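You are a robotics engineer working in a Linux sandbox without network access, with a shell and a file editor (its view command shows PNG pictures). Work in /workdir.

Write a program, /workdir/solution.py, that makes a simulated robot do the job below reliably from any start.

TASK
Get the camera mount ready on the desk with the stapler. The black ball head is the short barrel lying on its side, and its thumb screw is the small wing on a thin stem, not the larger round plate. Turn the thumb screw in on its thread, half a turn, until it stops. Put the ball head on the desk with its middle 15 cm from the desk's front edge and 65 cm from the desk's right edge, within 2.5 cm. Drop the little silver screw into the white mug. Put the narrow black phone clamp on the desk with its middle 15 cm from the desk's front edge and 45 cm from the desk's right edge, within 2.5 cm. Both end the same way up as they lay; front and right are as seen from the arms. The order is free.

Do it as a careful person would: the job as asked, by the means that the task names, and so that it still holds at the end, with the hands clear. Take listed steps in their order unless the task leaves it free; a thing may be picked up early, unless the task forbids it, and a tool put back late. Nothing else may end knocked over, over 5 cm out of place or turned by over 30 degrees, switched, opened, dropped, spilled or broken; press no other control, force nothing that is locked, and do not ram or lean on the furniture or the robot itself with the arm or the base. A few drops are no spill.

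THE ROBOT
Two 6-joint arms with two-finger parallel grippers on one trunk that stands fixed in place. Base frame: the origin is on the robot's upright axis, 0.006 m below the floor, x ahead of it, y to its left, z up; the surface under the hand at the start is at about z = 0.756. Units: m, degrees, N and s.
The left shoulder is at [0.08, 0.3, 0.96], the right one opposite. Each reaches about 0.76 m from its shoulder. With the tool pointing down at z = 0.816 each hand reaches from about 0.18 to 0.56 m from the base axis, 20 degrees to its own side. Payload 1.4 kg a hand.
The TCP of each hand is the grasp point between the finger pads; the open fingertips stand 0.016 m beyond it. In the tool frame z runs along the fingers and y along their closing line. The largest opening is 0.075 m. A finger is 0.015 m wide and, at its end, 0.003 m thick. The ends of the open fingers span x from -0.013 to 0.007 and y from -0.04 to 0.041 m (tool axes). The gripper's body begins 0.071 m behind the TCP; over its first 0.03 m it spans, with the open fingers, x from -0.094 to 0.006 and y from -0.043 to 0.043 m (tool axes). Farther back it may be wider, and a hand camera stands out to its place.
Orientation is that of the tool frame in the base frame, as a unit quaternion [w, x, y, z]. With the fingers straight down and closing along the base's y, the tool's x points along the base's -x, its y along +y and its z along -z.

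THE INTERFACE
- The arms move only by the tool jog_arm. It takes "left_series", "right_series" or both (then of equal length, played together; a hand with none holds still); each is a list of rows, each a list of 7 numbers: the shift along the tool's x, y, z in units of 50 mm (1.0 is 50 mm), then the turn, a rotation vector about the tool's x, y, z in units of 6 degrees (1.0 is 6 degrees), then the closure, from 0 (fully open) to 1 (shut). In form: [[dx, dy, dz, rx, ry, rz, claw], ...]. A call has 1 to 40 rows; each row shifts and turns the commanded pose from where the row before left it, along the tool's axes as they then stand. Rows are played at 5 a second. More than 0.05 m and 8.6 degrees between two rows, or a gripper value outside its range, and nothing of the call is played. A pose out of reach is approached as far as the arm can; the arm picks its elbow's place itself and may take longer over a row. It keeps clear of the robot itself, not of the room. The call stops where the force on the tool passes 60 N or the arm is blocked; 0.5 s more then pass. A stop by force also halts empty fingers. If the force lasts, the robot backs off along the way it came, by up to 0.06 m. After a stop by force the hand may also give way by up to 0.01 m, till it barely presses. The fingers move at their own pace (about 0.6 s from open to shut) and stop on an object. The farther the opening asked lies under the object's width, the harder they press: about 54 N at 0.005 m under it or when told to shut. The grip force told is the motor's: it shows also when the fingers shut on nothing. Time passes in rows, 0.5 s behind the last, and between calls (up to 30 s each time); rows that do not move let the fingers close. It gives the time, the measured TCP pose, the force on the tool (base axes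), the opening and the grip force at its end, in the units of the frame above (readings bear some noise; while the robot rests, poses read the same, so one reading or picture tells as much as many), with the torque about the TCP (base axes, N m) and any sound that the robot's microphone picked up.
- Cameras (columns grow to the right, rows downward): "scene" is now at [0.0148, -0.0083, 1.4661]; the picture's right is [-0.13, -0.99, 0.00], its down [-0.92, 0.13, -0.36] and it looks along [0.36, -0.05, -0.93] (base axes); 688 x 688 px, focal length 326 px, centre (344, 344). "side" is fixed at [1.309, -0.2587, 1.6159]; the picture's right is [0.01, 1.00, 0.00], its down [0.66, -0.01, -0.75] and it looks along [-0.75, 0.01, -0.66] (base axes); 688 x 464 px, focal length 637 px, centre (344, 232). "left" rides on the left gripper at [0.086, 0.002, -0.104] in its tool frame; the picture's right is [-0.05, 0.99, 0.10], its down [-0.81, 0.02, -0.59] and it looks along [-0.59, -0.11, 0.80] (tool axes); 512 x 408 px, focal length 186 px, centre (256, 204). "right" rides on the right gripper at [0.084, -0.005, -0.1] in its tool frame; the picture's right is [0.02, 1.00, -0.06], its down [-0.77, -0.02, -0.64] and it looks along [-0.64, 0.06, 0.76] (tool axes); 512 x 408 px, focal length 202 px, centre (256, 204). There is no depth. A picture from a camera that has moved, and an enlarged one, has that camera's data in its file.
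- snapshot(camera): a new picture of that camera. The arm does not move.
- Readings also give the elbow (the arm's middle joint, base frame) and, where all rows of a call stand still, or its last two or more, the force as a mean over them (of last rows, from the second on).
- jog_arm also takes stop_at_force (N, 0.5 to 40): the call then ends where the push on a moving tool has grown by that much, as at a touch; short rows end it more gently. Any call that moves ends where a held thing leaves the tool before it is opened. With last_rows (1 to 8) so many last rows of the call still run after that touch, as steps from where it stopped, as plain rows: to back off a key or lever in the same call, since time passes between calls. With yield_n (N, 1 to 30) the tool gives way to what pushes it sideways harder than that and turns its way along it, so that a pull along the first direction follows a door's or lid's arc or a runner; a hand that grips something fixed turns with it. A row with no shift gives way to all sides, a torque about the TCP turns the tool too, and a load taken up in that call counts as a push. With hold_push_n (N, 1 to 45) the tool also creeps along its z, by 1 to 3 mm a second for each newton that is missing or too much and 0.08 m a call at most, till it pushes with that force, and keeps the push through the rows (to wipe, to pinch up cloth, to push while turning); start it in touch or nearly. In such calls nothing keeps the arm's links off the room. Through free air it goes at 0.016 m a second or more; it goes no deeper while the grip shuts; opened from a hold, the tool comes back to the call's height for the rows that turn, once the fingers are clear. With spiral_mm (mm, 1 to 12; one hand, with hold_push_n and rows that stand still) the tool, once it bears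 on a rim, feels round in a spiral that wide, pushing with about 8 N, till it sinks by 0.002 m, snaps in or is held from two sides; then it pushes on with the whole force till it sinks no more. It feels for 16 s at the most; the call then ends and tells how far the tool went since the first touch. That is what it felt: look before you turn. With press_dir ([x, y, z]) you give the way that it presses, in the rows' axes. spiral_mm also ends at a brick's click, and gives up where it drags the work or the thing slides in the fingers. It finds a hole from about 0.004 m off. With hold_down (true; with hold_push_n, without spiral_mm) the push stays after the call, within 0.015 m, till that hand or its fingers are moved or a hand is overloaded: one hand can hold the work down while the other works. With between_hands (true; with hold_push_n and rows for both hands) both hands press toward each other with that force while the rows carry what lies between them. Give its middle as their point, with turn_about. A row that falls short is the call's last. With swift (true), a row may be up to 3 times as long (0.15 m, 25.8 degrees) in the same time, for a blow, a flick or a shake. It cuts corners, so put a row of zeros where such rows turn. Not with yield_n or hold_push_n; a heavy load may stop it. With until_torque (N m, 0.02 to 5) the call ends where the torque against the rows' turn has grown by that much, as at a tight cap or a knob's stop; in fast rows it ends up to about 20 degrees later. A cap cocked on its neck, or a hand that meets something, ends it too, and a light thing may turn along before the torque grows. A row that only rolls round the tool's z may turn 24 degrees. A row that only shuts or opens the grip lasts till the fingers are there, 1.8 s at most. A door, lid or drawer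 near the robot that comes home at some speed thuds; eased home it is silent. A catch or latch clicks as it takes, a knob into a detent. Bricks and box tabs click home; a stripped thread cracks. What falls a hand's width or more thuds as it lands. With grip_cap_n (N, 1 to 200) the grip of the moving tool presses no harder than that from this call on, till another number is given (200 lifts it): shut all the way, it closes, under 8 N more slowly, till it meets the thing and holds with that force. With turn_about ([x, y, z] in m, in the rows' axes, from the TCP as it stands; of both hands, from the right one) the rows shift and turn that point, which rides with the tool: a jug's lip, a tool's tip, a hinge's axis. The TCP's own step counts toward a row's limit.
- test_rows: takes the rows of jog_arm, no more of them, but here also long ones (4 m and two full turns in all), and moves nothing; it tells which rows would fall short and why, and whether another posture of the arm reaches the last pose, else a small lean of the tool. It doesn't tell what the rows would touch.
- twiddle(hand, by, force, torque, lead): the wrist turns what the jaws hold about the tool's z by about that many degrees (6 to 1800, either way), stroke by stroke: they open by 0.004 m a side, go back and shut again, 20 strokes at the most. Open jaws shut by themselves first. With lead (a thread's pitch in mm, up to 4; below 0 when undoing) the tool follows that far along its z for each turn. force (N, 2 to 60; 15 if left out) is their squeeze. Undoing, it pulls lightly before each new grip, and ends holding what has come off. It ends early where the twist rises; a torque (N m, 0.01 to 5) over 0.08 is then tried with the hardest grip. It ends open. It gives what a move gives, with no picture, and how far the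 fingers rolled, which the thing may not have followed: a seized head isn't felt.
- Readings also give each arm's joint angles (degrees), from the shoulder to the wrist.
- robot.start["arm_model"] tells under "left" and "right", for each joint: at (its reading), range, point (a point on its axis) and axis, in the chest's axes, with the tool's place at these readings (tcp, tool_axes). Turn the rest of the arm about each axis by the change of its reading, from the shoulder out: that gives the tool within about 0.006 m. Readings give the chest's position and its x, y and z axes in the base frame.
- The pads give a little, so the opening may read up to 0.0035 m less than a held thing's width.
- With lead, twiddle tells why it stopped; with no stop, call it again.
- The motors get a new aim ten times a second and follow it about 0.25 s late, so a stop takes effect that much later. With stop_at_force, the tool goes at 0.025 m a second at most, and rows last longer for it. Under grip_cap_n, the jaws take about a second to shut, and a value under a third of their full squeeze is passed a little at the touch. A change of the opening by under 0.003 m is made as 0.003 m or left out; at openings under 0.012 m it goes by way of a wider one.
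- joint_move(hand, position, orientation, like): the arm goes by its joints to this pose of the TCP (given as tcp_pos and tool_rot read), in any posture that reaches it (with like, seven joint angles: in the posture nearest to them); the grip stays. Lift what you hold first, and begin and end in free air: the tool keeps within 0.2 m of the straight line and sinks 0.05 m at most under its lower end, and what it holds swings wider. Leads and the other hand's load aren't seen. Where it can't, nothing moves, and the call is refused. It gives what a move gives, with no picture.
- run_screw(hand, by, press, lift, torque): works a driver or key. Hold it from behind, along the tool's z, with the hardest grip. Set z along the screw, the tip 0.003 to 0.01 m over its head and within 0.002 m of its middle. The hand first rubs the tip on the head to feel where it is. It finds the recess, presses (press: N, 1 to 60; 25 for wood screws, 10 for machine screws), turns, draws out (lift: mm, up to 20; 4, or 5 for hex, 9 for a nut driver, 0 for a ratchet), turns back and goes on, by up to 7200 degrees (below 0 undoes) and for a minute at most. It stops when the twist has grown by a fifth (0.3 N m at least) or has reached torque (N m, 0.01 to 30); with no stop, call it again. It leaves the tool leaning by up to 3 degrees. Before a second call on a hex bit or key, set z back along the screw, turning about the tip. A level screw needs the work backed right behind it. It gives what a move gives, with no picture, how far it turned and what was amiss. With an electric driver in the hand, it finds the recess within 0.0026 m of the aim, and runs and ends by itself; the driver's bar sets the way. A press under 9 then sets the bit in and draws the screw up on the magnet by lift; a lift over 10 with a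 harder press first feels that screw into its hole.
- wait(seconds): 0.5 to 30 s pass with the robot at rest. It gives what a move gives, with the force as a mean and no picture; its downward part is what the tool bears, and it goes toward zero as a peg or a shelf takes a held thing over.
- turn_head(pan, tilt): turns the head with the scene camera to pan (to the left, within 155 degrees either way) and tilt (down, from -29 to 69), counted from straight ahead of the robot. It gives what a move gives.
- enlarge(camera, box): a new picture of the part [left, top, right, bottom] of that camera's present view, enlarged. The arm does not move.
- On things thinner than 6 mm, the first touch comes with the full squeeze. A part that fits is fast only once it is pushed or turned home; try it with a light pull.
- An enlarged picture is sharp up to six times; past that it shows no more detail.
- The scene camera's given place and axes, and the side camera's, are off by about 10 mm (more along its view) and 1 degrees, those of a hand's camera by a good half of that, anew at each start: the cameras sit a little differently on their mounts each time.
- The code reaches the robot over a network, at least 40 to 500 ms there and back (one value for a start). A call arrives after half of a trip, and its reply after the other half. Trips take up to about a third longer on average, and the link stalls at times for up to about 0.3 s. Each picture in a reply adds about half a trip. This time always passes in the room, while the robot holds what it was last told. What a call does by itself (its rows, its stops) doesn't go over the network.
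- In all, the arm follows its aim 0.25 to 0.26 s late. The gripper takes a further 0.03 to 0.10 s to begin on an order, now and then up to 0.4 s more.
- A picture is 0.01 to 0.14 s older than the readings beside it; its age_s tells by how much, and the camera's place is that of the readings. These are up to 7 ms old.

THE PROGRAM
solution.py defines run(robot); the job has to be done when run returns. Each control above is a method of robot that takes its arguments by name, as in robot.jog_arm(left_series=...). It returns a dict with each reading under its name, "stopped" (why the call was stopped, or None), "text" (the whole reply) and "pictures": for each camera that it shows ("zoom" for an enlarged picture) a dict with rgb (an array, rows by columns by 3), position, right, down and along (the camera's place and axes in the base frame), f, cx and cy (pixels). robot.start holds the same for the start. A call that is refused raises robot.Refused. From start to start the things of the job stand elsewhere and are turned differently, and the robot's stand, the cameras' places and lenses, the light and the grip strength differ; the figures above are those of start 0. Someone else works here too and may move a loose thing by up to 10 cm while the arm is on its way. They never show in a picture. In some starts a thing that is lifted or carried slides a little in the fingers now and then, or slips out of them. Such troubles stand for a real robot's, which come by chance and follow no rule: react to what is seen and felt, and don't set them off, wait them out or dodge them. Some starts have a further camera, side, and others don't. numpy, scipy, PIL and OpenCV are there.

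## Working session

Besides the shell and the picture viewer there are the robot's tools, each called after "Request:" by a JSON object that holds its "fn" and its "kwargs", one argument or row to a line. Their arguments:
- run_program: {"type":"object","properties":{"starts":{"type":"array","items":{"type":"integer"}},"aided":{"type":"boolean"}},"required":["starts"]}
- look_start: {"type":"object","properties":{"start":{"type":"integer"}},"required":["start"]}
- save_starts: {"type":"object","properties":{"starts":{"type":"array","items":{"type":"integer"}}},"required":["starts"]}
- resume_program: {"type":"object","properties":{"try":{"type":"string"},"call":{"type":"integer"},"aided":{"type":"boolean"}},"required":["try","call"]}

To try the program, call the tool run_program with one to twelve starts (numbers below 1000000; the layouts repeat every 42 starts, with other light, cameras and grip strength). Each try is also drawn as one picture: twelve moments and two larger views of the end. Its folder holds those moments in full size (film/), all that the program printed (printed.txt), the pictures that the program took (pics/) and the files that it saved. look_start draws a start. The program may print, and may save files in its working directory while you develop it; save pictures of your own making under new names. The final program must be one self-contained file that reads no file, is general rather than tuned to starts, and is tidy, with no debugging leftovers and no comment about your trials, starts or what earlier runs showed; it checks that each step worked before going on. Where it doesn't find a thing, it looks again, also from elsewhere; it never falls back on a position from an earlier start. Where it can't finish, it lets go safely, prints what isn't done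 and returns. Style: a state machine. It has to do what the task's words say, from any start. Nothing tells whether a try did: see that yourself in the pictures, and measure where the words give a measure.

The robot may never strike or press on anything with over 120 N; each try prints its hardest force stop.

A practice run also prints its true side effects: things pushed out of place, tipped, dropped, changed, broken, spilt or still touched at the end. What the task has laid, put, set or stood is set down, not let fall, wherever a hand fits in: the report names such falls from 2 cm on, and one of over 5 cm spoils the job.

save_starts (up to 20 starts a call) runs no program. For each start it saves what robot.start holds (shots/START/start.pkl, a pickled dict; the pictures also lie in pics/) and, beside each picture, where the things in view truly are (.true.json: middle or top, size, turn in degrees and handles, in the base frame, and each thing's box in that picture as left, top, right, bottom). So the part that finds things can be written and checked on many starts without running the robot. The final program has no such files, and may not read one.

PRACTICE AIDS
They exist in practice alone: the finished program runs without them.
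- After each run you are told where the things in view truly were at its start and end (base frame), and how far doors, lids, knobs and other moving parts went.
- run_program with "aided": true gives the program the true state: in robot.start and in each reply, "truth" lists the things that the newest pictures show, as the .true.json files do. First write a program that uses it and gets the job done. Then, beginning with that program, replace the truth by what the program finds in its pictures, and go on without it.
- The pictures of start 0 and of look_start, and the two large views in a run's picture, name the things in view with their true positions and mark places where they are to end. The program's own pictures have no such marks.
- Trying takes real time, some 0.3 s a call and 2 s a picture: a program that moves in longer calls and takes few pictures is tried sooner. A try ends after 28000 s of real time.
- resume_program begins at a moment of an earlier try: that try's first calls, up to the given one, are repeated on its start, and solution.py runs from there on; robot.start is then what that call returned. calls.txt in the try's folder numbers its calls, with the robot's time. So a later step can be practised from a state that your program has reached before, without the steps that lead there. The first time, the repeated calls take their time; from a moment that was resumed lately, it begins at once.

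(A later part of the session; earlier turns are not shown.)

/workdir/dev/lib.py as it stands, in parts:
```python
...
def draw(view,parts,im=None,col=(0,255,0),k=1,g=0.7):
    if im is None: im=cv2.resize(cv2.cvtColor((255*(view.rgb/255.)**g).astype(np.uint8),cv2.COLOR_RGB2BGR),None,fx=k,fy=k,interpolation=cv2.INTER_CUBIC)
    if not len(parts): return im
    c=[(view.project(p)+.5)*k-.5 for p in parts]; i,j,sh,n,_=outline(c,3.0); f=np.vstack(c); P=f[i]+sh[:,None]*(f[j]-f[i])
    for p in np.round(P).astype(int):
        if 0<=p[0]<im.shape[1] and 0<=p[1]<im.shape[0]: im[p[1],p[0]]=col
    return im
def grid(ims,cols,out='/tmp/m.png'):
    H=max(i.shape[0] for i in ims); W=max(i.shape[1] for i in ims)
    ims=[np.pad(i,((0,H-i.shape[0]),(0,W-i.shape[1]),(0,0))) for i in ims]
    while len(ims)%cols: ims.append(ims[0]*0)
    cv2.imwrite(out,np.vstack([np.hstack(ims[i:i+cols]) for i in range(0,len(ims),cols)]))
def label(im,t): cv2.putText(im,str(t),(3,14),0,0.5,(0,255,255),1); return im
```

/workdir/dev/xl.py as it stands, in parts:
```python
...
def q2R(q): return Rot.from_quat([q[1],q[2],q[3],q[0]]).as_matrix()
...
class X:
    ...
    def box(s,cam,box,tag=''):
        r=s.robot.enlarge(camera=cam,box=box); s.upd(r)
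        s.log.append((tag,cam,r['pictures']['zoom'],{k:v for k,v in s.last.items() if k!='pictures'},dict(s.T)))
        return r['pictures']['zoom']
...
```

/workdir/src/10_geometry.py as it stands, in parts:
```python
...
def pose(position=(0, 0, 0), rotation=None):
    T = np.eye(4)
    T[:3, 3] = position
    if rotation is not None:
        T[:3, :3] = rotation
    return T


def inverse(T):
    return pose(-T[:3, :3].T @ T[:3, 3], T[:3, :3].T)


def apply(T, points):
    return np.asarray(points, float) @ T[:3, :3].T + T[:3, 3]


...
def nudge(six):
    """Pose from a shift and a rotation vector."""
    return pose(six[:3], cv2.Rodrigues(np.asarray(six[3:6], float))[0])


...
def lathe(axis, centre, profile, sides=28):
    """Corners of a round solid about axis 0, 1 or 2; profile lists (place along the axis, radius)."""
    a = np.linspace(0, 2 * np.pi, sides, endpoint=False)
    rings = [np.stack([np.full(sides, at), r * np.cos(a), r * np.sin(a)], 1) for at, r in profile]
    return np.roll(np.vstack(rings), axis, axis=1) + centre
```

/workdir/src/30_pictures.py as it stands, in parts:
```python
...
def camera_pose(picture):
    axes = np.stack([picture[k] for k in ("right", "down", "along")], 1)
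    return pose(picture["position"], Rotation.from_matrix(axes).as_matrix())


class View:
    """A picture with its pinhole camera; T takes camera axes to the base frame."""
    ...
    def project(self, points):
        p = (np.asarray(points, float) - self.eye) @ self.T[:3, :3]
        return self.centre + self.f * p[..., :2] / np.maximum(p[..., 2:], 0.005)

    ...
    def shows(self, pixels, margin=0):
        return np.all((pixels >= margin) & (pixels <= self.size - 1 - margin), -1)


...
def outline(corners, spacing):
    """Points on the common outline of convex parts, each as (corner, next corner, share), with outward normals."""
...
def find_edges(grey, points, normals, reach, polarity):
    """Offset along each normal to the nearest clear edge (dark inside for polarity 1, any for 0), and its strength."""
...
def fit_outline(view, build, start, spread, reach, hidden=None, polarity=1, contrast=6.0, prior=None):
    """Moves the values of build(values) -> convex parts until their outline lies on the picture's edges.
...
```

Request:
{"fn": "run_program", "kwargs": {
  "starts": [0,2,3,4,5,6,7,10,11,12,18,36],
  "aided": true
}}

```text
start 0: the program ran to its end; ended at 38 s after 33 calls; force stops 0; side effects: ball head ball is still touched; picture: runs/007_start0/film.png
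truly, at the start (base frame, m): camera ball head middle [0.367, 0.11, 0.773], turned -73.0 degrees; ball head thumb screw middle [0.361, 0.138, 0.773], turned to 0.0 degrees (shut 0.0, open 180.0); front right desk top [0.449, -0.069, 0.756], turned -90.0 degrees; furniture screw middle [0.351, -0.174, 0.762], turned 146.0 degrees; mug middle [0.467, -0.337, 0.801], turned -85.0 degrees; phone clamp middle [0.59, -0.169, 0.769], turned 137.0 degrees; ball head camera plate middle [0.395, 0.098, 0.773], turned to -0.0 degrees (shut 0.0, open 120.0); clamp jaw middle [0.564, -0.197, 0.767], slid to -0.0 (shut 0.0, open 0.032); stapler arm middle [0.638, 0.214, 0.798], turned to 0.0 degrees (shut 0.0, open 7.0); staple magazine middle [0.637, 0.217, 0.777], turned to -0.0 degrees (shut 0.0, open 6.0); stapler middle [0.637, 0.215, 0.769], turned -76.0 degrees; phone stand cradle middle [0.706, 0.101, 0.793], turned to 0.0 degrees (shut 0.0, open 50.0); phone stand middle [0.702, 0.099, 0.766], turned -87.0 degrees
truly, at the end (base frame, m): camera ball head middle [0.37, 0.094, 0.773], turned -106.0 degrees; ball head thumb screw middle [0.38, 0.12, 0.773], turned to 0.0 degrees (shut 0.0, open 180.0); front right desk top [0.449, -0.069, 0.756], turned -90.0 degrees; furniture screw middle [0.351, -0.174, 0.762], turned 146.0 degrees; mug middle [0.467, -0.337, 0.801], turned -85.0 degrees; phone clamp middle [0.59, -0.169, 0.769], turned 137.0 degrees; ball head camera plate middle [0.405, 0.072, 0.773], turned to 53.7 degrees (shut 0.0, open 120.0); stapler arm middle [0.638, 0.214, 0.798], turned to 0.0 degrees (shut 0.0, open 7.0); staple magazine middle [0.637, 0.217, 0.777], turned to -0.0 degrees (shut 0.0, open 6.0); stapler middle [0.637, 0.215, 0.769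], turned -76.0 degrees; phone stand middle [0.702, 0.099, 0.766], turned -87.0 degrees; phone stand cradle middle [0.706, 0.101, 0.793], turned to 0.0 degrees (shut 0.0, open 50.0); clamp jaw middle [0.564, -0.197, 0.767], slid to -0.0 (shut 0.0, open 0.032)
truly, parts that move: ball head thumb screw turns from 0 (shut) to 180 (open) degrees: 0 at the start, 0 to 0 on the way, 0 at the end; ball head camera plate turns from 0 (shut) to 120 (open) degrees: -0 at the start, -0 to 81.2 on the way, 53.7 at the end; clamp jaw slides from 0 (shut) to 32 (open) mm: -0 at the start, -0 to -0 on the way, -0 at the end; stapler arm turns from 0 (shut) to 7 (open) degrees: 0 at the start, 0 to 0 on the way, 0 at the end; staple magazine turns from 0 (shut) to 6 (open) degrees: -0 at the start, -0 to -0 on the way, -0 at the end; phone stand cradle turns from 0 (shut) to 50 (open) degrees: 0 at the start, 0 to 0 on the way, 0 at the end

start 2: the program ran to its end; ended at 40 s after 33 calls; force stops 0; side effects: the hand isn't clear of ball head; picture: runs/007_start2/film.png
truly, at the start (base frame, m): camera ball head middle [0.458, 0.128, 0.763], turned -89.0 degrees; front right desk top [0.454, -0.085, 0.746], turned -89.0 degrees; furniture screw middle [0.397, -0.037, 0.752], turned -10.0 degrees; mug middle [0.547, -0.023, 0.79], turned -67.0 degrees; phone clamp middle [0.693, -0.259, 0.759], turned -108.0 degrees; ball head camera plate middle [0.482, 0.109, 0.763], turned to -0.0 degrees (shut 0.0, open 120.0)
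truly, at the end (base frame, m): camera ball head middle [0.464, 0.131, 0.763], turned -85.0 degrees; ball head thumb screw middle [0.464, 0.159, 0.763], turned to 0.0 degrees (shut 0.0, open 180.0); front right desk top [0.454, -0.085, 0.746], turned -89.0 degrees; furniture screw middle [0.397, -0.037, 0.752], turned -10.0 degrees; mug middle [0.547, -0.023, 0.79], turned -67.0 degrees; phone clamp middle [0.693, -0.259, 0.759], turned -108.0 degrees; ball head camera plate middle [0.489, 0.114, 0.763], turned to 0.5 degrees (shut 0.0, open 120.0); stapler arm middle [0.633, 0.202, 0.788], turned to 0.0 degrees (shut 0.0, open 7.0); staple magazine middle [0.634, 0.206, 0.767], turned to -0.0 degrees (shut 0.0, open 6.0); stapler middle [0.633, 0.204, 0.759], turned -100.0 degrees; phone stand middle [0.721, 0.163, 0.756], turned -81.0 degrees; phone stand cradle middle [0.725, 0.166, 0.783], turned to 0.0 degrees (shut 0.0, open 50.0)
truly, parts that move: ball head camera plate turns from 0 (shut) to 120 (open) degrees: -0 at the start, -0 to 0.5 on the way, 0.5 at the end; ball head thumb screw turns from 0 (shut) to 180 (open) degrees: 0 at the start, 0 to 0 on the way, 0 at the end; stapler arm turns from 0 (shut) to 7 (open) degrees: 0 at the start, 0 to 0 on the way, 0 at the end; staple magazine turns from 0 (shut) to 6 (open) degrees: -0 at the start, -0 to -0 on the way, -0 at the end; phone stand cradle turns from 0 (shut) to 50 (open) degrees: 0 at the start, 0 to 0 on the way, 0 at the end

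start 3: the program ran to its end; ended at 53 s after 33 calls; force stops 0; side effects: none; picture: runs/007_start3/film.png
truly, at the start (base frame, m): camera ball head middle [0.488, 0.03, 0.769], turned -96.0 degrees; ball head thumb screw middle [0.494, 0.058, 0.769], turned to 0.0 degrees (shut 0.0, open 180.0); front right desk top [0.448, -0.11, 0.752], turned -87.0 degrees; furniture screw middle [0.24, -0.104, 0.757], turned -87.0 degrees; mug middle [0.409, -0.16, 0.796], turned 91.0 degrees; phone clamp middle [0.547, -0.232, 0.765], turned 28.0 degrees; stapler arm middle [0.516, 0.189, 0.794], turned to 0.0 degrees (shut 0.0, open 7.0); staple magazine middle [0.514, 0.191, 0.773], turned to -0.0 degrees (shut 0.0, open 6.0); stapler middle [0.515, 0.19, 0.765], turned -60.0 degrees; clamp jaw middle [0.529, -0.199, 0.762], slid to -0.0 (shut 0.0, open 0.032); ball head camera plate middle [0.51, 0.008, 0.769], turned to -0.0 degrees (shut 0.0, open 120.0); phone stand cradle middle [0.624, 0.114, 0.788], turned to 0.0 degrees (shut 0.0, open 50.0)
truly, at the end (base frame, m): camera ball head middle [0.488, 0.03, 0.769], turned -96.0 degrees; ball head thumb screw middle [0.494, 0.058, 0.769], turned to 0.0 degrees (shut 0.0, open 180.0); front right desk top [0.448, -0.11, 0.752], turned -87.0 degrees; furniture screw middle [0.24, -0.104, 0.757], turned -87.0 degrees; mug middle [0.409, -0.16, 0.796], turned 91.0 degrees; phone clamp middle [0.547, -0.232, 0.765], turned 28.0 degrees; ball head camera plate middle [0.51, 0.008, 0.769], turned to -0.0 degrees (shut 0.0, open 120.0); phone stand cradle middle [0.624, 0.114, 0.788], turned to 0.0 degrees (shut 0.0, open 50.0); phone stand middle [0.62, 0.111, 0.762], turned -79.0 degrees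; stapler arm middle [0.516, 0.189, 0.794], turned to 0.0 degrees (shut 0.0, open 7.0); stapler middle [0.515, 0.19, 0.765], turned -60.0 degrees; clamp jaw middle [0.529, -0.199, 0.762], slid to -0.0 (shut 0.0, open 0.032)
truly, parts that move: ball head thumb screw turns from 0 (shut) to 180 (open) degrees: 0 at the start, 0 to 0 on the way, 0 at the end; stapler arm turns from 0 (shut) to 7 (open) degrees: 0 at the start, 0 to 0 on the way, 0 at the end; staple magazine turns from 0 (shut) to 6 (open) degrees: -0 at the start, -0 to -0 on the way, -0 at the end; clamp jaw slides from 0 (shut) to 32 (open) mm: -0 at the start, -0 to -0 on the way, -0 at the end; ball head camera plate turns from 0 (shut) to 120 (open) degrees: -0 at the start, -0 to -0 on the way, -0 at the end; phone stand cradle turns from 0 (shut) to 50 (open) degrees: 0 at the start, 0 to 0 on the way, 0 at the end

start 4: the program ran to its end; ended at 52 s after 33 calls; force stops 0; side effects: the hand isn't clear of ball head; picture: runs/007_start4/film.png
truly, at the start (base frame, m): camera ball head middle [0.263, 0.034, 0.763], turned -73.0 degrees; ball head thumb screw middle [0.257, 0.061, 0.763], turned to 0.0 degrees (shut 0.0, open 180.0); front right desk top [0.45, -0.082, 0.746], turned -85.0 degrees; furniture screw middle [0.254, -0.046, 0.752], turned 28.0 degrees; mug middle [0.536, -0.066, 0.794], turned 86.0 degrees; phone clamp middle [0.693, -0.199, 0.759], turned -34.0 degrees; ball head camera plate middle [0.292, 0.022, 0.763], turned to -0.0 degrees (shut 0.0, open 120.0); stapler arm middle [0.562, 0.242, 0.788], turned to 0.0 degrees (shut 0.0, open 7.0); staple magazine middle [0.562, 0.246, 0.767], turned to -0.0 degrees (shut 0.0, open 6.0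); stapler middle [0.562, 0.244, 0.759], turned -88.0 degrees
truly, at the end (base frame, m): camera ball head middle [0.269, 0.026, 0.763], turned -85.0 degrees; ball head thumb screw middle [0.269, 0.054, 0.763], turned to 0.0 degrees (shut 0.0, open 180.0); front right desk top [0.45, -0.082, 0.746], turned -85.0 degrees; furniture screw middle [0.254, -0.046, 0.752], turned 28.0 degrees; mug middle [0.536, -0.066, 0.794], turned 86.0 degrees; phone clamp middle [0.693, -0.199, 0.759], turned -34.0 degrees; ball head camera plate middle [0.298, 0.009, 0.763], turned to 13.0 degrees (shut 0.0, open 120.0); stapler arm middle [0.562, 0.242, 0.788], turned to 0.0 degrees (shut 0.0, open 7.0); staple magazine middle [0.562, 0.246, 0.767], turned to -0.0 degrees (shut 0.0, open 6.0); stapler middle [0.562, 0.244, 0.759], turned -88.0 degrees; phone stand middle [0.663, 0.135, 0.756], turned -78.0 degrees; phone stand cradle middle [0.667, 0.138, 0.783], turned to 0.0 degrees (shut 0.0, open 50.0)
truly, parts that move: ball head thumb screw turns from 0 (shut) to 180 (open) degrees: 0 at the start, 0 to 0 on the way, 0 at the end; ball head camera plate turns from 0 (shut) to 120 (open) degrees: -0 at the start, -0 to 13 on the way, 13 at the end; stapler arm turns from 0 (shut) to 7 (open) degrees: 0 at the start, 0 to 0 on the way, 0 at the end; staple magazine turns from 0 (shut) to 6 (open) degrees: -0 at the start, -0 to -0 on the way, -0 at the end; phone stand cradle turns from 0 (shut) to 50 (open) degrees: 0 at the start, 0 to 0 on the way, 0 at the end

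start 5: the program ran to its end; ended at 52 s after 33 calls; force stops 0; side effects: none; picture: runs/007_start5/film.png
truly, at the start (base frame, m): camera ball head middle [0.603, 0.043, 0.772], turned -92.0 degrees; ball head thumb screw middle [0.606, 0.071, 0.772], turned to 0.0 degrees (shut 0.0, open 180.0); front right desk top [0.498, -0.096, 0.755], turned -86.0 degrees; mug middle [0.771, -0.278, 0.803], turned -164.0 degrees; phone clamp middle [0.954, -0.204, 0.768], turned -87.0 degrees; ball head camera plate middle [0.626, 0.022, 0.772], turned to -0.0 degrees (shut 0.0, open 120.0)
truly, at the end (base frame, m): camera ball head middle [0.608, 0.38, 0.772], turned -179.0 degrees; ball head thumb screw middle [0.637, 0.378, 0.772], turned to 0.0 degrees (shut 0.0, open 180.0); front right desk top [0.498, -0.096, 0.755], turned -86.0 degrees; furniture screw middle [0.667, -0.144, 0.76], turned 160.0 degrees; mug middle [0.771, -0.278, 0.803], turned -164.0 degrees; phone clamp middle [0.954, -0.204, 0.768], turned -87.0 degrees; ball head camera plate middle [0.618, 0.339, 0.772], turned to 118.3 degrees (shut 0.0, open 120.0); phone stand middle [0.942, 0.137, 0.765], turned -72.0 degrees; phone stand cradle middle [0.945, 0.14, 0.792], turned to 0.0 degrees (shut 0.0, open 50.0)
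truly, parts that move: ball head thumb screw turns from 0 (shut) to 180 (open) degrees: 0 at the start, 0 to 0 on the way, 0 at the end; ball head camera plate turns from 0 (shut) to 120 (open) degrees: -0 at the start, -0 to 118.3 on the way, 118.3 at the end; phone stand cradle turns from 0 (shut) to 50 (open) degrees: 0 at the start, 0 to 0 on the way, 0 at the end; clamp jaw slides from 0 (shut) to 32 (open) mm: -0 at the start, -0 to -0 on the way, -0 at the end

start 6: the program ran to its end; ended at 39 s after 33 calls; force stops 0; side effects: ball head is still touched; picture: runs/007_start6/film.png
truly, at the start (base frame, m): camera ball head middle [0.506, -0.034, 0.772], turned -79.0 degrees; ball head thumb screw middle [0.504, -0.006, 0.772], turned to 0.0 degrees (shut 0.0, open 180.0); front right desk top [0.489, -0.155, 0.754], turned -96.0 degrees; furniture screw middle [0.277, -0.253, 0.761], turned -178.0 degrees; mug middle [0.639, -0.336, 0.802], turned 71.0 degrees; phone clamp middle [0.624, -0.469, 0.767], turned 26.0 degrees; ball head camera plate middle [0.533, -0.049, 0.772], turned to -0.0 degrees (shut 0.0, open 120.0); stapler arm middle [0.659, 0.005, 0.797], turned to 0.0 degrees (shut 0.0, open 7.0); stapler middle [0.659, 0.006, 0.767], turned -65.0 degrees
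truly, at the end (base frame, m): camera ball head middle [0.479, -0.015, 0.772], turned -56.0 degrees; ball head thumb screw middle [0.465, 0.01, 0.772], turned to 0.0 degrees (shut 0.0, open 180.0); front right desk top [0.489, -0.155, 0.754], turned -96.0 degrees; mug middle [0.639, -0.336, 0.802], turned 71.0 degrees; phone clamp middle [0.624, -0.469, 0.767], turned 26.0 degrees; ball head camera plate middle [0.517, -0.007, 0.772], turned to 40.7 degrees (shut 0.0, open 120.0); stapler arm middle [0.659, 0.005, 0.797], turned to 0.0 degrees (shut 0.0, open 7.0); stapler middle [0.659, 0.006, 0.767], turned -65.0 degrees; phone stand middle [0.774, -0.035, 0.765], turned -93.0 degrees; phone stand cradle middle [0.778, -0.033, 0.791], turned to 0.0 degrees (shut 0.0, open 50.0); clamp jaw middle [0.608, -0.435, 0.765], slid to -0.0 (shut 0.0, open 0.032)
truly, parts that move: ball head thumb screw turns from 0 (shut) to 180 (open) degrees: 0 at the start, 0 to 0 on the way, 0 at the end; ball head camera plate turns from 0 (shut) to 120 (open) degrees: -0 at the start, -0 to 41.2 on the way, 40.7 at the end; stapler arm turns from 0 (shut) to 7 (open) degrees: 0 at the start, 0 to 0 on the way, 0 at the end; phone stand cradle turns from 0 (shut) to 50 (open) degrees: 0 at the start, 0 to 0 on the way, 0 at the end; clamp jaw slides from 0 (shut) to 32 (open) mm: -0 at the start, -0 to -0 on the way, -0 at the end; staple magazine turns from 0 (shut) to 6 (open) degrees: -0 at the start, -0 to -0 on the way, -0 at the end

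start 7: the program ran to its end; ended at 40 s after 33 calls; force stops 0; side effects: none; picture: runs/007_start7/film.png
truly, at the start (base frame, m): camera ball head middle [0.334, 0.115, 0.768], turned -104.0 degrees; ball head thumb screw middle [0.343, 0.142, 0.768], turned to 0.0 degrees (shut 0.0, open 180.0); front right desk top [0.511, -0.037, 0.751], turned -97.0 degrees; furniture screw middle [0.239, 0.009, 0.757], turned 148.0 degrees; mug middle [0.443, -0.098, 0.797], turned 7.0 degrees; phone clamp middle [0.627, -0.114, 0.764], turned 15.0 degrees; ball head camera plate middle [0.352, 0.09, 0.768], turned to -0.0 degrees (shut 0.0, open 120.0); stapler arm middle [0.643, 0.174, 0.793], turned to 0.0 degrees (shut 0.0, open 7.0); staple magazine middle [0.643, 0.177, 0.772], turned to -0.0 degrees (shut 0.0, open 6.0)
truly, at the end (base frame, m): camera ball head middle [0.334, 0.115, 0.768], turned -104.0 degrees; ball head thumb screw middle [0.343, 0.142, 0.768], turned to 0.0 degrees (shut 0.0, open 180.0); front right desk top [0.511, -0.037, 0.751], turned -97.0 degrees; furniture screw middle [0.239, 0.009, 0.757], turned 148.0 degrees; mug middle [0.443, -0.098, 0.797], turned 7.0 degrees; phone clamp middle [0.627, -0.114, 0.764], turned 15.0 degrees; ball head camera plate middle [0.352, 0.09, 0.768], turned to -0.0 degrees (shut 0.0, open 120.0); stapler arm middle [0.643, 0.174, 0.793], turned to 0.0 degrees (shut 0.0, open 7.0); staple magazine middle [0.643, 0.177, 0.772], turned to -0.0 degrees (shut 0.0, open 6.0); stapler middle [0.643, 0.175, 0.764], turned -98.0 degrees; clamp jaw middle [0.617, -0.077, 0.761], slid to -0.0 (shut 0.0, open 0.032); phone stand middle [0.71, 0.138, 0.761], turned -92.0 degrees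; phone stand cradle middle [0.714, 0.14, 0.788], turned to 0.0 degrees (shut 0.0, open 50.0)
truly, parts that move: ball head thumb screw turns from 0 (shut) to 180 (open) degrees: 0 at the start, 0 to 0 on the way, 0 at the end; ball head camera plate turns from 0 (shut) to 120 (open) degrees: -0 at the start, -0 to -0 on the way, -0 at the end; stapler arm turns from 0 (shut) to 7 (open) degrees: 0 at the start, 0 to 0 on the way, 0 at the end; staple magazine turns from 0 (shut) to 6 (open) degrees: -0 at the start, -0 to -0 on the way, -0 at the end; clamp jaw slides from 0 (shut) to 32 (open) mm: -0 at the start, -0 to -0 on the way, -0 at the end; phone stand cradle turns from 0 (shut) to 50 (open) degrees: 0 at the start, 0 to 0 on the way, 0 at the end

start 10: the program ran to its end; ended at 45 s after 33 calls; force stops 0; side effects: none; picture: runs/007_start10/film.png
truly, at the start (base frame, m): camera ball head middle [0.676, -0.005, 0.762], turned -98.0 degrees; ball head thumb screw middle [0.682, 0.023, 0.763], turned to 0.0 degrees (shut 0.0, open 180.0); front right desk top [0.523, -0.113, 0.745], turned -94.0 degrees; mug middle [0.752, -0.289, 0.792], turned 171.0 degrees; phone clamp middle [0.944, -0.289, 0.758], turned -95.0 degrees
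truly, at the end (base frame, m): camera ball head middle [0.676, -0.005, 0.762], turned -98.0 degrees; ball head thumb screw middle [0.682, 0.023, 0.763], turned to 0.0 degrees (shut 0.0, open 180.0); front right desk top [0.523, -0.113, 0.745], turned -94.0 degrees; furniture screw middle [0.619, -0.212, 0.751], turned -24.0 degrees; mug middle [0.752, -0.289, 0.792], turned 171.0 degrees; phone clamp middle [0.944, -0.289, 0.758], turned -95.0 degrees; ball head camera plate middle [0.696, -0.027, 0.762], turned to -0.0 degrees (shut 0.0, open 120.0); stapler arm middle [0.924, 0.17, 0.787], turned to 0.0 degrees (shut 0.0, open 7.0); stapler middle [0.923, 0.171, 0.758], turned -67.0 degrees; phone stand cradle middle [0.983, 0.055, 0.782], turned to 0.0 degrees (shut 0.0, open 50.0); phone stand middle [0.979, 0.052, 0.755], turned -84.0 degrees
truly, parts that move: ball head thumb screw turns from 0 (shut) to 180 (open) degrees: 0 at the start, 0 to 0 on the way, 0 at the end; ball head camera plate turns from 0 (shut) to 120 (open) degrees: -0 at the start, -0 to -0 on the way, -0 at the end; stapler arm turns from 0 (shut) to 7 (open) degrees: 0 at the start, 0 to 0 on the way, 0 at the end; phone stand cradle turns from 0 (shut) to 50 (open) degrees: 0 at the start, 0 to 0 on the way, 0 at the end

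start 11: the program ran to its end; ended at 48 s after 33 calls; force stops 0; side effects: none; picture: runs/007_start11/film.png
truly, at the start (base frame, m): camera ball head middle [0.647, -0.078, 0.76], turned -98.0 degrees; ball head thumb screw middle [0.653, -0.05, 0.76], turned to 0.0 degrees (shut 0.0, open 180.0); front right desk top [0.533, -0.124, 0.742], turned -93.0 degrees; mug middle [0.592, -0.344, 0.789], turned -115.0 degrees; phone clamp middle [0.743, -0.189, 0.755], turned 7.0 degrees
truly, at the end (base frame, m): camera ball head middle [0.647, -0.078, 0.76], turned -98.0 degrees; ball head thumb screw middle [0.653, -0.05, 0.76], turned to 0.0 degrees (shut 0.0, open 180.0); front right desk top [0.533, -0.124, 0.742], turned -93.0 degrees; mug middle [0.592, -0.344, 0.789], turned -115.0 degrees; phone clamp middle [0.743, -0.189, 0.755], turned 7.0 degrees; ball head camera plate middle [0.668, -0.101, 0.76], turned to -0.0 degrees (shut 0.0, open 120.0); stapler arm middle [0.701, 0.055, 0.784], turned to 0.0 degrees (shut 0.0, open 7.0); stapler middle [0.7, 0.057, 0.755], turned -79.0 degrees; clamp jaw middle [0.739, -0.152, 0.753], slid to -0.0 (shut 0.0, open 0.032); phone stand cradle middle [0.816, 0.017, 0.779], turned to 0.0 degrees (shut 0.0, open 50.0); phone stand middle [0.812, 0.014, 0.753], turned -79.0 degrees
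truly, parts that move: ball head thumb screw turns from 0 (shut) to 180 (open) degrees: 0 at the start, 0 to 0 on the way, 0 at the end; ball head camera plate turns from 0 (shut) to 120 (open) degrees: -0 at the start, -0 to -0 on the way, -0 at the end; stapler arm turns from 0 (shut) to 7 (open) degrees: 0 at the start, 0 to 0 on the way, 0 at the end; staple magazine turns from 0 (shut) to 6 (open) degrees: -0 at the start, -0 to -0 on the way, -0 at the end; clamp jaw slides from 0 (shut) to 32 (open) mm: -0 at the start, -0 to -0 on the way, -0 at the end; phone stand cradle turns from 0 (shut) to 50 (open) degrees: 0 at the start, 0 to 0 on the way, 0 at the end

start 12: the program ran to its end; ended at 39 s after 33 calls; force stops 0; side effects: none; picture: runs/007_start12/film.png
truly, at the start (base frame, m): camera ball head middle [0.475, 0.132, 0.771], turned -103.0 degrees; front right desk top [0.5, 0.096, 0.753], turned -89.0 degrees; furniture screw middle [0.488, -0.164, 0.759], turned 104.0 degrees; mug middle [0.613, -0.217, 0.801], turned 49.0 degrees; phone clamp middle [0.75, -0.311, 0.767], turned -73.0 degrees; ball head camera plate middle [0.493, 0.107, 0.771], turned to -0.0 degrees (shut 0.0, open 120.0); stapler arm middle [0.67, 0.253, 0.796], turned to 0.0 degrees (shut 0.0, open 7.0); staple magazine middle [0.668, 0.256, 0.774], turned to -0.0 degrees (shut 0.0, open 6.0); stapler middle [0.669, 0.254, 0.766], turned -60.0 degrees; clamp jaw middle [0.786, -0.3, 0.764], slid to -0.0 (shut 0.0, open 0.032); phone stand cradle middle [0.777, 0.174, 0.79], turned to 0.0 degrees (shut 0.0, open 50.0); phone stand middle [0.773, 0.172, 0.764], turned -83.0 degrees
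truly, at the end (base frame, m): camera ball head middle [0.38, 0.124, 0.771], turned -53.0 degrees; front right desk top [0.5, 0.096, 0.753], turned -89.0 degrees; furniture screw middle [0.488, -0.164, 0.759], turned 104.0 degrees; mug middle [0.613, -0.217, 0.801], turned 49.0 degrees; phone clamp middle [0.75, -0.311, 0.767], turned -73.0 degrees; ball head camera plate middle [0.411, 0.123, 0.771], turned to 3.4 degrees (shut 0.0, open 120.0); staple magazine middle [0.668, 0.256, 0.774], turned to -0.0 degrees (shut 0.0, open 6.0); stapler arm middle [0.67, 0.253, 0.796], turned to 0.0 degrees (shut 0.0, open 7.0); stapler middle [0.669, 0.254, 0.766], turned -60.0 degrees; phone stand middle [0.773, 0.172, 0.764], turned -83.0 degrees; phone stand cradle middle [0.777, 0.174, 0.79], turned to 0.0 degrees (shut 0.0, open 50.0)
truly, parts that move: ball head camera plate turns from 0 (shut) to 120 (open) degrees: -0 at the start, -0 to 3.4 on the way, 3.4 at the end; stapler arm turns from 0 (shut) to 7 (open) degrees: 0 at the start, 0 to 0 on the way, 0 at the end; staple magazine turns from 0 (shut) to 6 (open) degrees: -0 at the start, -0 to -0 on the way, -0 at the end; clamp jaw slides from 0 (shut) to 32 (open) mm: -0 at the start, -0 to -0 on the way, -0 at the end; phone stand cradle turns from 0 (shut) to 50 (open) degrees: 0 at the start, 0 to 0 on the way, 0 at the end; ball head thumb screw turns from 0 (shut) to 180 (open) degrees: 0 at the start, 0 to 0 on the way, 0 at the end

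start 18: the program ran to its end; ended at 39 s after 33 calls; force stops 0; side effects: the hand isn't clear of ball head; picture: runs/007_start18/film.png
truly, at the start (base frame, m): camera ball head middle [0.4, -0.022, 0.759], turned -85.0 degrees; ball head thumb screw middle [0.4, 0.007, 0.759], turned to 0.0 degrees (shut 0.0, open 180.0); front right desk top [0.519, -0.021, 0.741], turned -85.0 degrees; furniture screw middle [0.246, -0.093, 0.747], turned 84.0 degrees; mug middle [0.543, -0.228, 0.79], turned -25.0 degrees; phone clamp middle [0.564, -0.067, 0.755], turned 94.0 degrees; ball head camera plate middle [0.426, -0.039, 0.759], turned to -0.0 degrees (shut 0.0, open 120.0); clamp jaw middle [0.526, -0.069, 0.752], slid to -0.0 (shut 0.0, open 0.032)
truly, at the end (base frame, m): camera ball head middle [0.401, -0.021, 0.759], turned -83.0 degrees; ball head thumb screw middle [0.4, 0.008, 0.759], turned to 0.0 degrees (shut 0.0, open 180.0); front right desk top [0.519, -0.021, 0.741], turned -85.0 degrees; furniture screw middle [0.246, -0.093, 0.747], turned 84.0 degrees; mug middle [0.543, -0.228, 0.79], turned -25.0 degrees; phone clamp middle [0.564, -0.067, 0.755], turned 94.0 degrees; ball head camera plate middle [0.427, -0.037, 0.759], turned to 0.1 degrees (shut 0.0, open 120.0); clamp jaw middle [0.526, -0.069, 0.752], slid to -0.0 (shut 0.0, open 0.032); phone stand middle [0.696, 0.192, 0.752], turned -73.0 degrees; phone stand cradle middle [0.7, 0.196, 0.778], turned to 0.0 degrees (shut 0.0, open 50.0); stapler arm middle [0.687, 0.279, 0.784], turned to 0.0 degrees (shut 0.0, open 7.0); stapler middle [0.686, 0.279, 0.754], turned -17.0 degrees
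truly, parts that move: ball head thumb screw turns from 0 (shut) to 180 (open) degrees: 0 at the start, 0 to 0 on the way, 0 at the end; ball head camera plate turns from 0 (shut) to 120 (open) degrees: -0 at the start, -0 to 0.1 on the way, 0.1 at the end; clamp jaw slides from 0 (shut) to 32 (open) mm: -0 at the start, -0 to -0 on the way, -0 at the end; stapler arm turns from 0 (shut) to 7 (open) degrees: 0 at the start, 0 to 0 on the way, 0 at the end; staple magazine turns from 0 (shut) to 6 (open) degrees: -0 at the start, -0 to -0 on the way, -0 at the end; phone stand cradle turns from 0 (shut) to 50 (open) degrees: 0 at the start, 0 to 0 on the way, 0 at the end

start 36: the program ran to its end; ended at 37 s after 33 calls; force stops 0; side effects: ball head ball is still touched; picture: runs/007_start36/film.png
truly, at the start (base frame, m): camera ball head middle [0.331, 0.365, 0.767], turned -64.0 degrees; ball head thumb screw middle [0.321, 0.391, 0.767], turned to 0.0 degrees (shut 0.0, open 180.0); front right desk top [0.387, 0.236, 0.749], turned -48.0 degrees; furniture screw middle [0.358, 0.004, 0.756], turned 131.0 degrees; mug middle [0.514, 0.078, 0.8], turned 54.0 degrees; phone clamp middle [0.649, 0.203, 0.763], turned -172.0 degrees; ball head camera plate middle [0.36, 0.358, 0.767], turned to -0.0 degrees (shut 0.0, open 120.0); stapler arm middle [0.322, 0.515, 0.792], turned to 0.0 degrees (shut 0.0, open 7.0); staple magazine middle [0.32, 0.517, 0.771], turned to -0.0 degrees (shut 0.0, open 6.0); phone stand cradle middle [0.421, 0.537, 0.786], turned to 0.0 degrees (shut 0.0, open 50.0); stapler middle [0.321, 0.516, 0.762], turned -38.0 degrees; phone stand middle [0.42, 0.532, 0.76], turned -35.0 degrees; clamp jaw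 middle [0.654, 0.166, 0.76], slid to -0.0 (shut 0.0, open 0.032)
truly, at the end (base frame, m): camera ball head middle [0.277, 0.303, 0.767], turned 7.0 degrees; ball head thumb screw middle [0.249, 0.302, 0.767], turned to 0.0 degrees (shut 0.0, open 180.0); front right desk top [0.387, 0.236, 0.749], turned -48.0 degrees; mug middle [0.514, 0.078, 0.8], turned 54.0 degrees; phone clamp middle [0.649, 0.203, 0.763], turned -172.0 degrees; ball head camera plate middle [0.294, 0.328, 0.767], turned to -0.0 degrees (shut 0.0, open 120.0); stapler arm middle [0.322, 0.515, 0.792], turned to 0.0 degrees (shut 0.0, open 7.0); staple magazine middle [0.32, 0.517, 0.771], turned to -0.0 degrees (shut 0.0, open 6.0); stapler middle [0.321, 0.516, 0.762], turned -38.0 degrees; phone stand middle [0.42, 0.532, 0.76], turned -35.0 degrees; phone stand cradle middle [0.421, 0.537, 0.786], turned to 0.0 degrees (shut 0.0, open 50.0); clamp jaw middle [0.654, 0.166, 0.76], slid to -0.0 (shut 0.0, open 0.032)
truly, parts that move: ball head thumb screw turns from 0 (shut) to 180 (open) degrees: 0 at the start, 0 to 0 on the way, 0 at the end; ball head camera plate turns from 0 (shut) to 120 (open) degrees: -0 at the start, -0 to 9.7 on the way, -0 at the end; stapler arm turns from 0 (shut) to 7 (open) degrees: 0 at the start, 0 to 0 on the way, 0 at the end; staple magazine turns from 0 (shut) to 6 (open) degrees: -0 at the start, -0 to -0 on the way, -0 at the end; phone stand cradle turns from 0 (shut) to 50 (open) degrees: 0 at the start, 0 to 0 on the way, 0 at the end; clamp jaw slides from 0 (shut) to 32 (open) mm: -0 at the start, -0 to -0 on the way, -0 at the end
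```

```bash
cd /workdir/dev; cat > t1.py <<'EOF'
from lib import *
from xl import q2R
ims=[]
for s in (0,5,6,36):
    L=pickle.load(open(f'/workdir/runs/007_start{s}/log.pkl','rb'))
    for tag,cam,pic,r,T in L:
        if tag!='hand': continue
        v=View(pic,camera_pose(pic)); t=T['camera ball head']
        B=pose(t['centre'],rot('z',t['yaw']+90))
        im=draw(v,[apply(B,lathe(0,(0,0,0),[(-.0315,.0175),(.0315,.0175)]))]); ims.append(label(im,s))
        print(s,r['time_s'],np.array(r['left_tcp_pos'])-t['centre'],r['left_joint angles'],r['left_wrist_force'])
grid(ims,3)
EOF
python3 t1.py
```

```text
0 28.1 [ 0.0196 -0.012   0.0181] [31.8, 43.9, 0.0, 87.9, 47.7, 90.1, -0.1] [-3.2, 1.9, 0.2]
0 32.2 [0.0185 0.0185 0.011 ] [22.1, 37.0, 0.0, 102.0, 41.3, 89.7, 64.7] [2.6, -2.1, -1.0]
0 38.1 [-0.0018 -0.0067  0.0139] [40.2, 39.8, 0.0, 96.7, 43.7, 90.8, -51.0] [4.2, -2.6, -0.5]
5 39.2 [ 0.0222 -0.0071  0.0243] [25.0, 72.4, 0.0, 36.1, 36.6, 90.0, 0.1] [-0.7, -0.3, 0.7]
5 44.3 [ 0.0066 -0.318   0.0229] [18.3, 60.7, 0.0, 62.9, 23.9, 86.1, 68.6] [0.7, -0.6, -2.8]
5 51.2 [-0.0072 -0.3574  0.0203] [31.4, 64.2, 0.0, 55.2, 28.4, 93.3, -54.2] [2.4, -1.7, -1.2]
6 29.1 [ 0.021  -0.0152  0.0221] [36.8, 73.2, 0.0, 31.8, 50.9, 90.2, 0.0] [-6.2, 4.4, -0.2]
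6 33.2 [0.0381 0.0153 0.0188] [29.5, 58.7, 0.0, 63.4, 35.9, 87.5, 67.7] [6.0, -3.8, -2.1]
6 39.0 [ 0.024  -0.0427  0.0198] [43.2, 62.6, 0.0, 54.7, 39.9, 92.3, -53.5] [5.8, -3.9, -0.3]
36 27.1 [0.07   0.0688 0.0142] [-13.7, 30.8, 0.0, 113.8, 35.0, 89.6, -0.1] [-2.9, -0.2, 0.9]
36 31.2 [0.0469 0.0883 0.0091] [-26.2, 25.2, 0.0, 125.0, 30.2, 90.0, 61.8] [3.3, 1.4, -1.6]
36 37.1 [0.072  0.0442 0.0103] [-2.9, 27.1, 0.0, 121.3, 31.6, 89.9, -48.9] [1.8, 0.9, -1.8]
```

View /tmp/m.png

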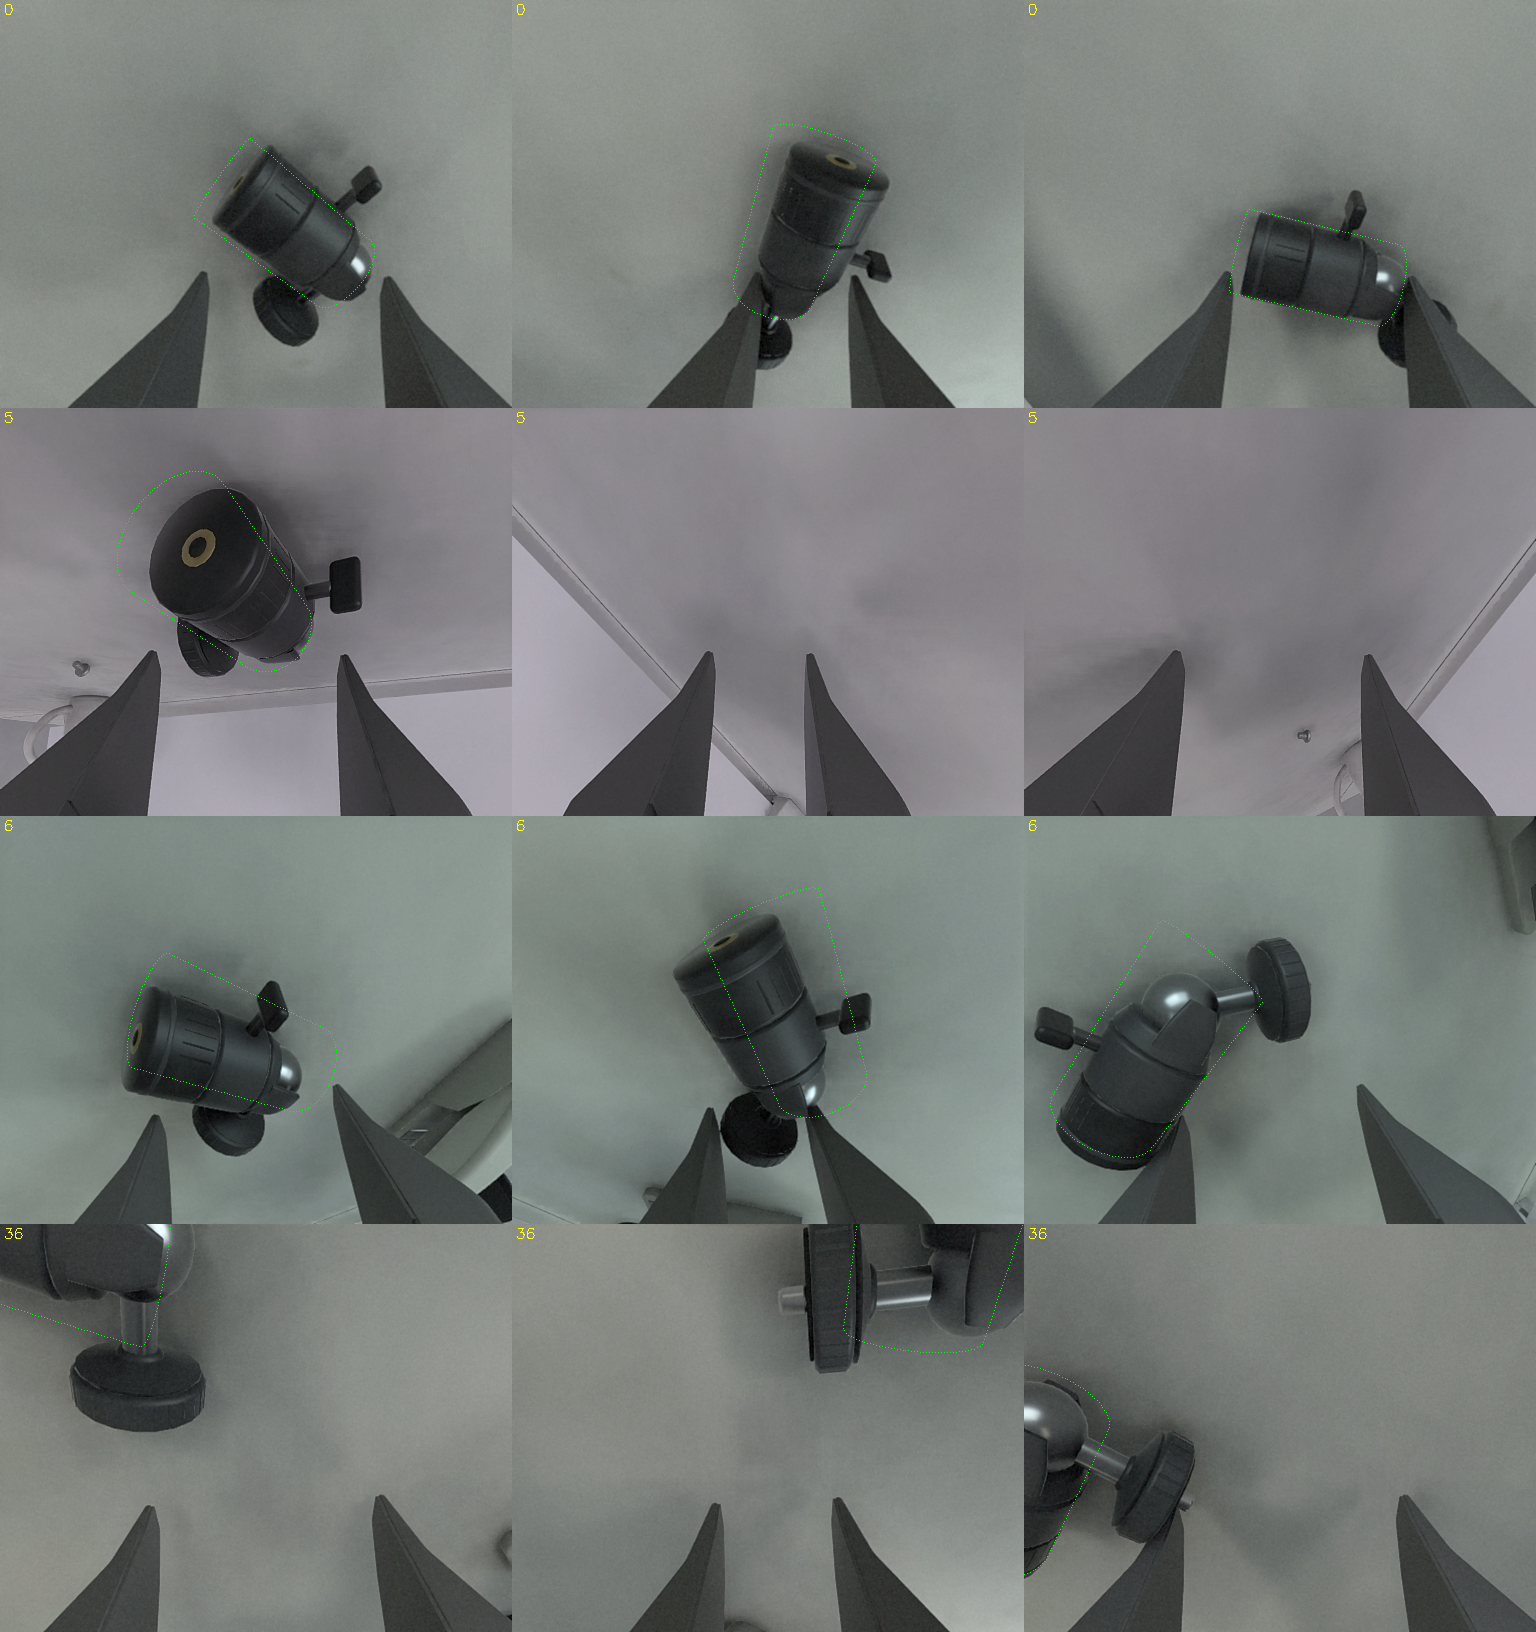

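```bash
cd /workdir/dev; cat > joint.py <<'EOF'
from lib import *
def joint(items,shape,sspread,widths=(8,6,4,3,3,3,3)):
    """items: [view, build(p,shape), p, spread, hidden]"""
    shape=np.array(shape,float); s0=shape.copy(); sspread=np.array(sspread,float); ns=len(shape)
    for width in widths:
        Hs=np.eye(ns); gs=(s0-shape)/sspread; keep=[]; res=[]
        for it in items:
            view,build,p,spread,hidden=it; grey=cv2.GaussianBlur(view.grey,(0,0),.9)
            corners=[view.project(q) for q in build(p,shape)]
            i,j,sh,n,_=outline(corners,3.); flat=np.vstack(corners); P=flat[i]+sh[:,None]*(flat[j]-flat[i])
            seen=view.shows(P,3)
            if hidden is not None: seen[seen]=~hidden[P[seen,1].astype(int),P[seen,0].astype(int)]
            i,j,sh,n,P=i[seen],j[seen],sh[seen,None],n[seen],P[seen]
            off,st=find_edges(grey,P,n,width,1)
            x=np.r_[p,shape]; sp=np.r_[spread,sspread]; k0=len(p); J=np.zeros((len(P),len(x)))
            for k,step in enumerate(np.diag(sp*1e-3)):
                y=x+step; mv=(view.project(np.vstack(build(y[:k0],y[k0:])))-flat)/1e-3
                J[:,k]=np.sum((mv[i]+sh*(mv[j]-mv[i]))*n,1)
            w=np.clip(st/6-.5,0,1)/(1+(off/(width/3))**2)/4
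            H=J.T@(J*w[:,None]); g=J.T@(w*off); A=np.linalg.inv(H[:k0,:k0]+np.eye(k0)); B=H[:k0,k0:]; g0=g[:k0]-p/spread
            Hs+=H[k0:,k0:]-B.T@A@B; gs+=g[k0:]-B.T@A@g0; keep.append((A,B,g0)); res.append(np.mean((abs(off)<1)&(st>6)))
        ds=np.linalg.solve(Hs,gs); shape+=ds*sspread
        for it,(A,B,g0) in zip(items,keep): it[2]=it[2]+A@(g0-B@ds)*it[3]
    print('inl',np.round(res,2)); 
    return shape,np.sqrt(np.diag(np.linalg.inv(Hs)))*sspread
EOF
cat > t2.py <<'EOF'
from joint import *
from xl import q2R
# fingers
names='xe zt xt yt0 yt1 zk yk zb yb xb yi xk'.split()
s0=np.array([6,16,-6,0,2,-12,6,-56,23,-60,2,-27.])
def fingers(w,s):
    xe,zt,xt,yt0,yt1,zk,yk,zb,yb,xb,yi,xk=s/1000
    a=np.vstack([box((xt+.001,xe-.001),(yt0,yt1),(zt,)),box((xt,xe),(yt0,yt1),(zt-.001,)),box((xk,xe),(yt0,yk),(zk,))])
    b=np.vstack([box((xk,xe),(yt0,yk),(zk,)),box((xb,xe),(yi,yb),(zb,))])
    return [(p+[0,w/2,0])*[1,sg,1] for sg in(1,-1) for p in (a,b)]
items=[]
for s in (0,2,3,4,5,6,7,10,11,12,18,36):
    L=pickle.load(open(f'/workdir/runs/007_start{s}/log.pkl','rb'))
    for tag,cam,pic,r,T in L:
        if tag!='hand': continue
        tool=pose(r['left_tcp_pos'],q2R(r['left_tool_rot'])); v=View(pic,inverse(tool)@camera_pose(pic)); w=r['left_gripper_width']
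        build=lambda p,sh,w=w:[apply(nudge(p),q) for q in fingers(w,sh)]
        sp=np.array([.005]*3+[.01]*3)
        f=fit_outline(v,lambda p:build(p,s0),np.zeros(6),sp,30)
        items.append([v,build,f.values,sp,None])
sh,e=joint(items,s0,[.01,.01,3,1,1,5,3,.01,5,10,3,5])
print(dict(zip(names,np.round(sh,1).tolist()))); print(e)
P=np.array([i[2] for i in items]); print((P*[1e3,1e3,1e3,57,57,57]).round(1)[:12]); print(np.median(P,0),P.std(0))
grid([draw(i[0],i[1](i[2],sh),k=2)[400:] for i in items[12:16]],2)
EOF
python3 t2.py
```

```text
inl [1.   0.81 0.81 0.96 0.78 0.91 0.99 0.85 1.   0.98 0.84 0.85 0.98 0.97 0.98 0.86 0.84 0.83 1.   0.97 1.   0.77 0.71 0.77 0.99 0.93 0.98 1.   0.92 0.93 0.95 0.94 0.95
 0.99 0.98 0.9 ]
{'xe': 6.0, 'zt': 16.0, 'xt': -7.6, 'yt0': 0.5, 'yt1': 3.0, 'zk': -11.6, 'yk': 7.7, 'zb': -56.0, 'yb': 26.1, 'xb': -74.7, 'yi': 5.3, 'xk': -27.4}
[0.01   0.01   0.2786 0.0741 0.1177 0.2812 0.1435 0.01   0.176  2.862  0.5884 0.3223]
[[-3.4  3.   0.9 -0.2  0.   0.4]
 [-4.1  2.8  0.3 -0.2 -0.   0.4]
 [-3.6  2.6  1.  -0.1  0.   0.3]
 [-1.8  3.8 10.8  0.2 -0.1 -0.4]
 [-2.1  3.8 11.6  0.1  0.  -0.4]
 [-1.7  3.8 10.7  0.2 -0.2 -0.3]
 [-1.6  3.5  2.   0.4  0.1 -0.2]
 [-2.2  3.6  3.3  0.3  0.3 -0.3]
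 [-1.4  3.3  2.3  0.4  0.1 -0.1]
 [-0.3  2.8  2.3 -0.3 -0.2  0. ]
 [-0.9  2.9  2.9 -0.3 -0.2 -0. ]
 [-0.3  2.9  2.3 -0.3 -0.1  0.1]]
[-0.0013  0.0028  0.0027 -0.0018 -0.0012 -0.0001] [0.004  0.0025 0.0063 0.0045 0.0037 0.0037]
```

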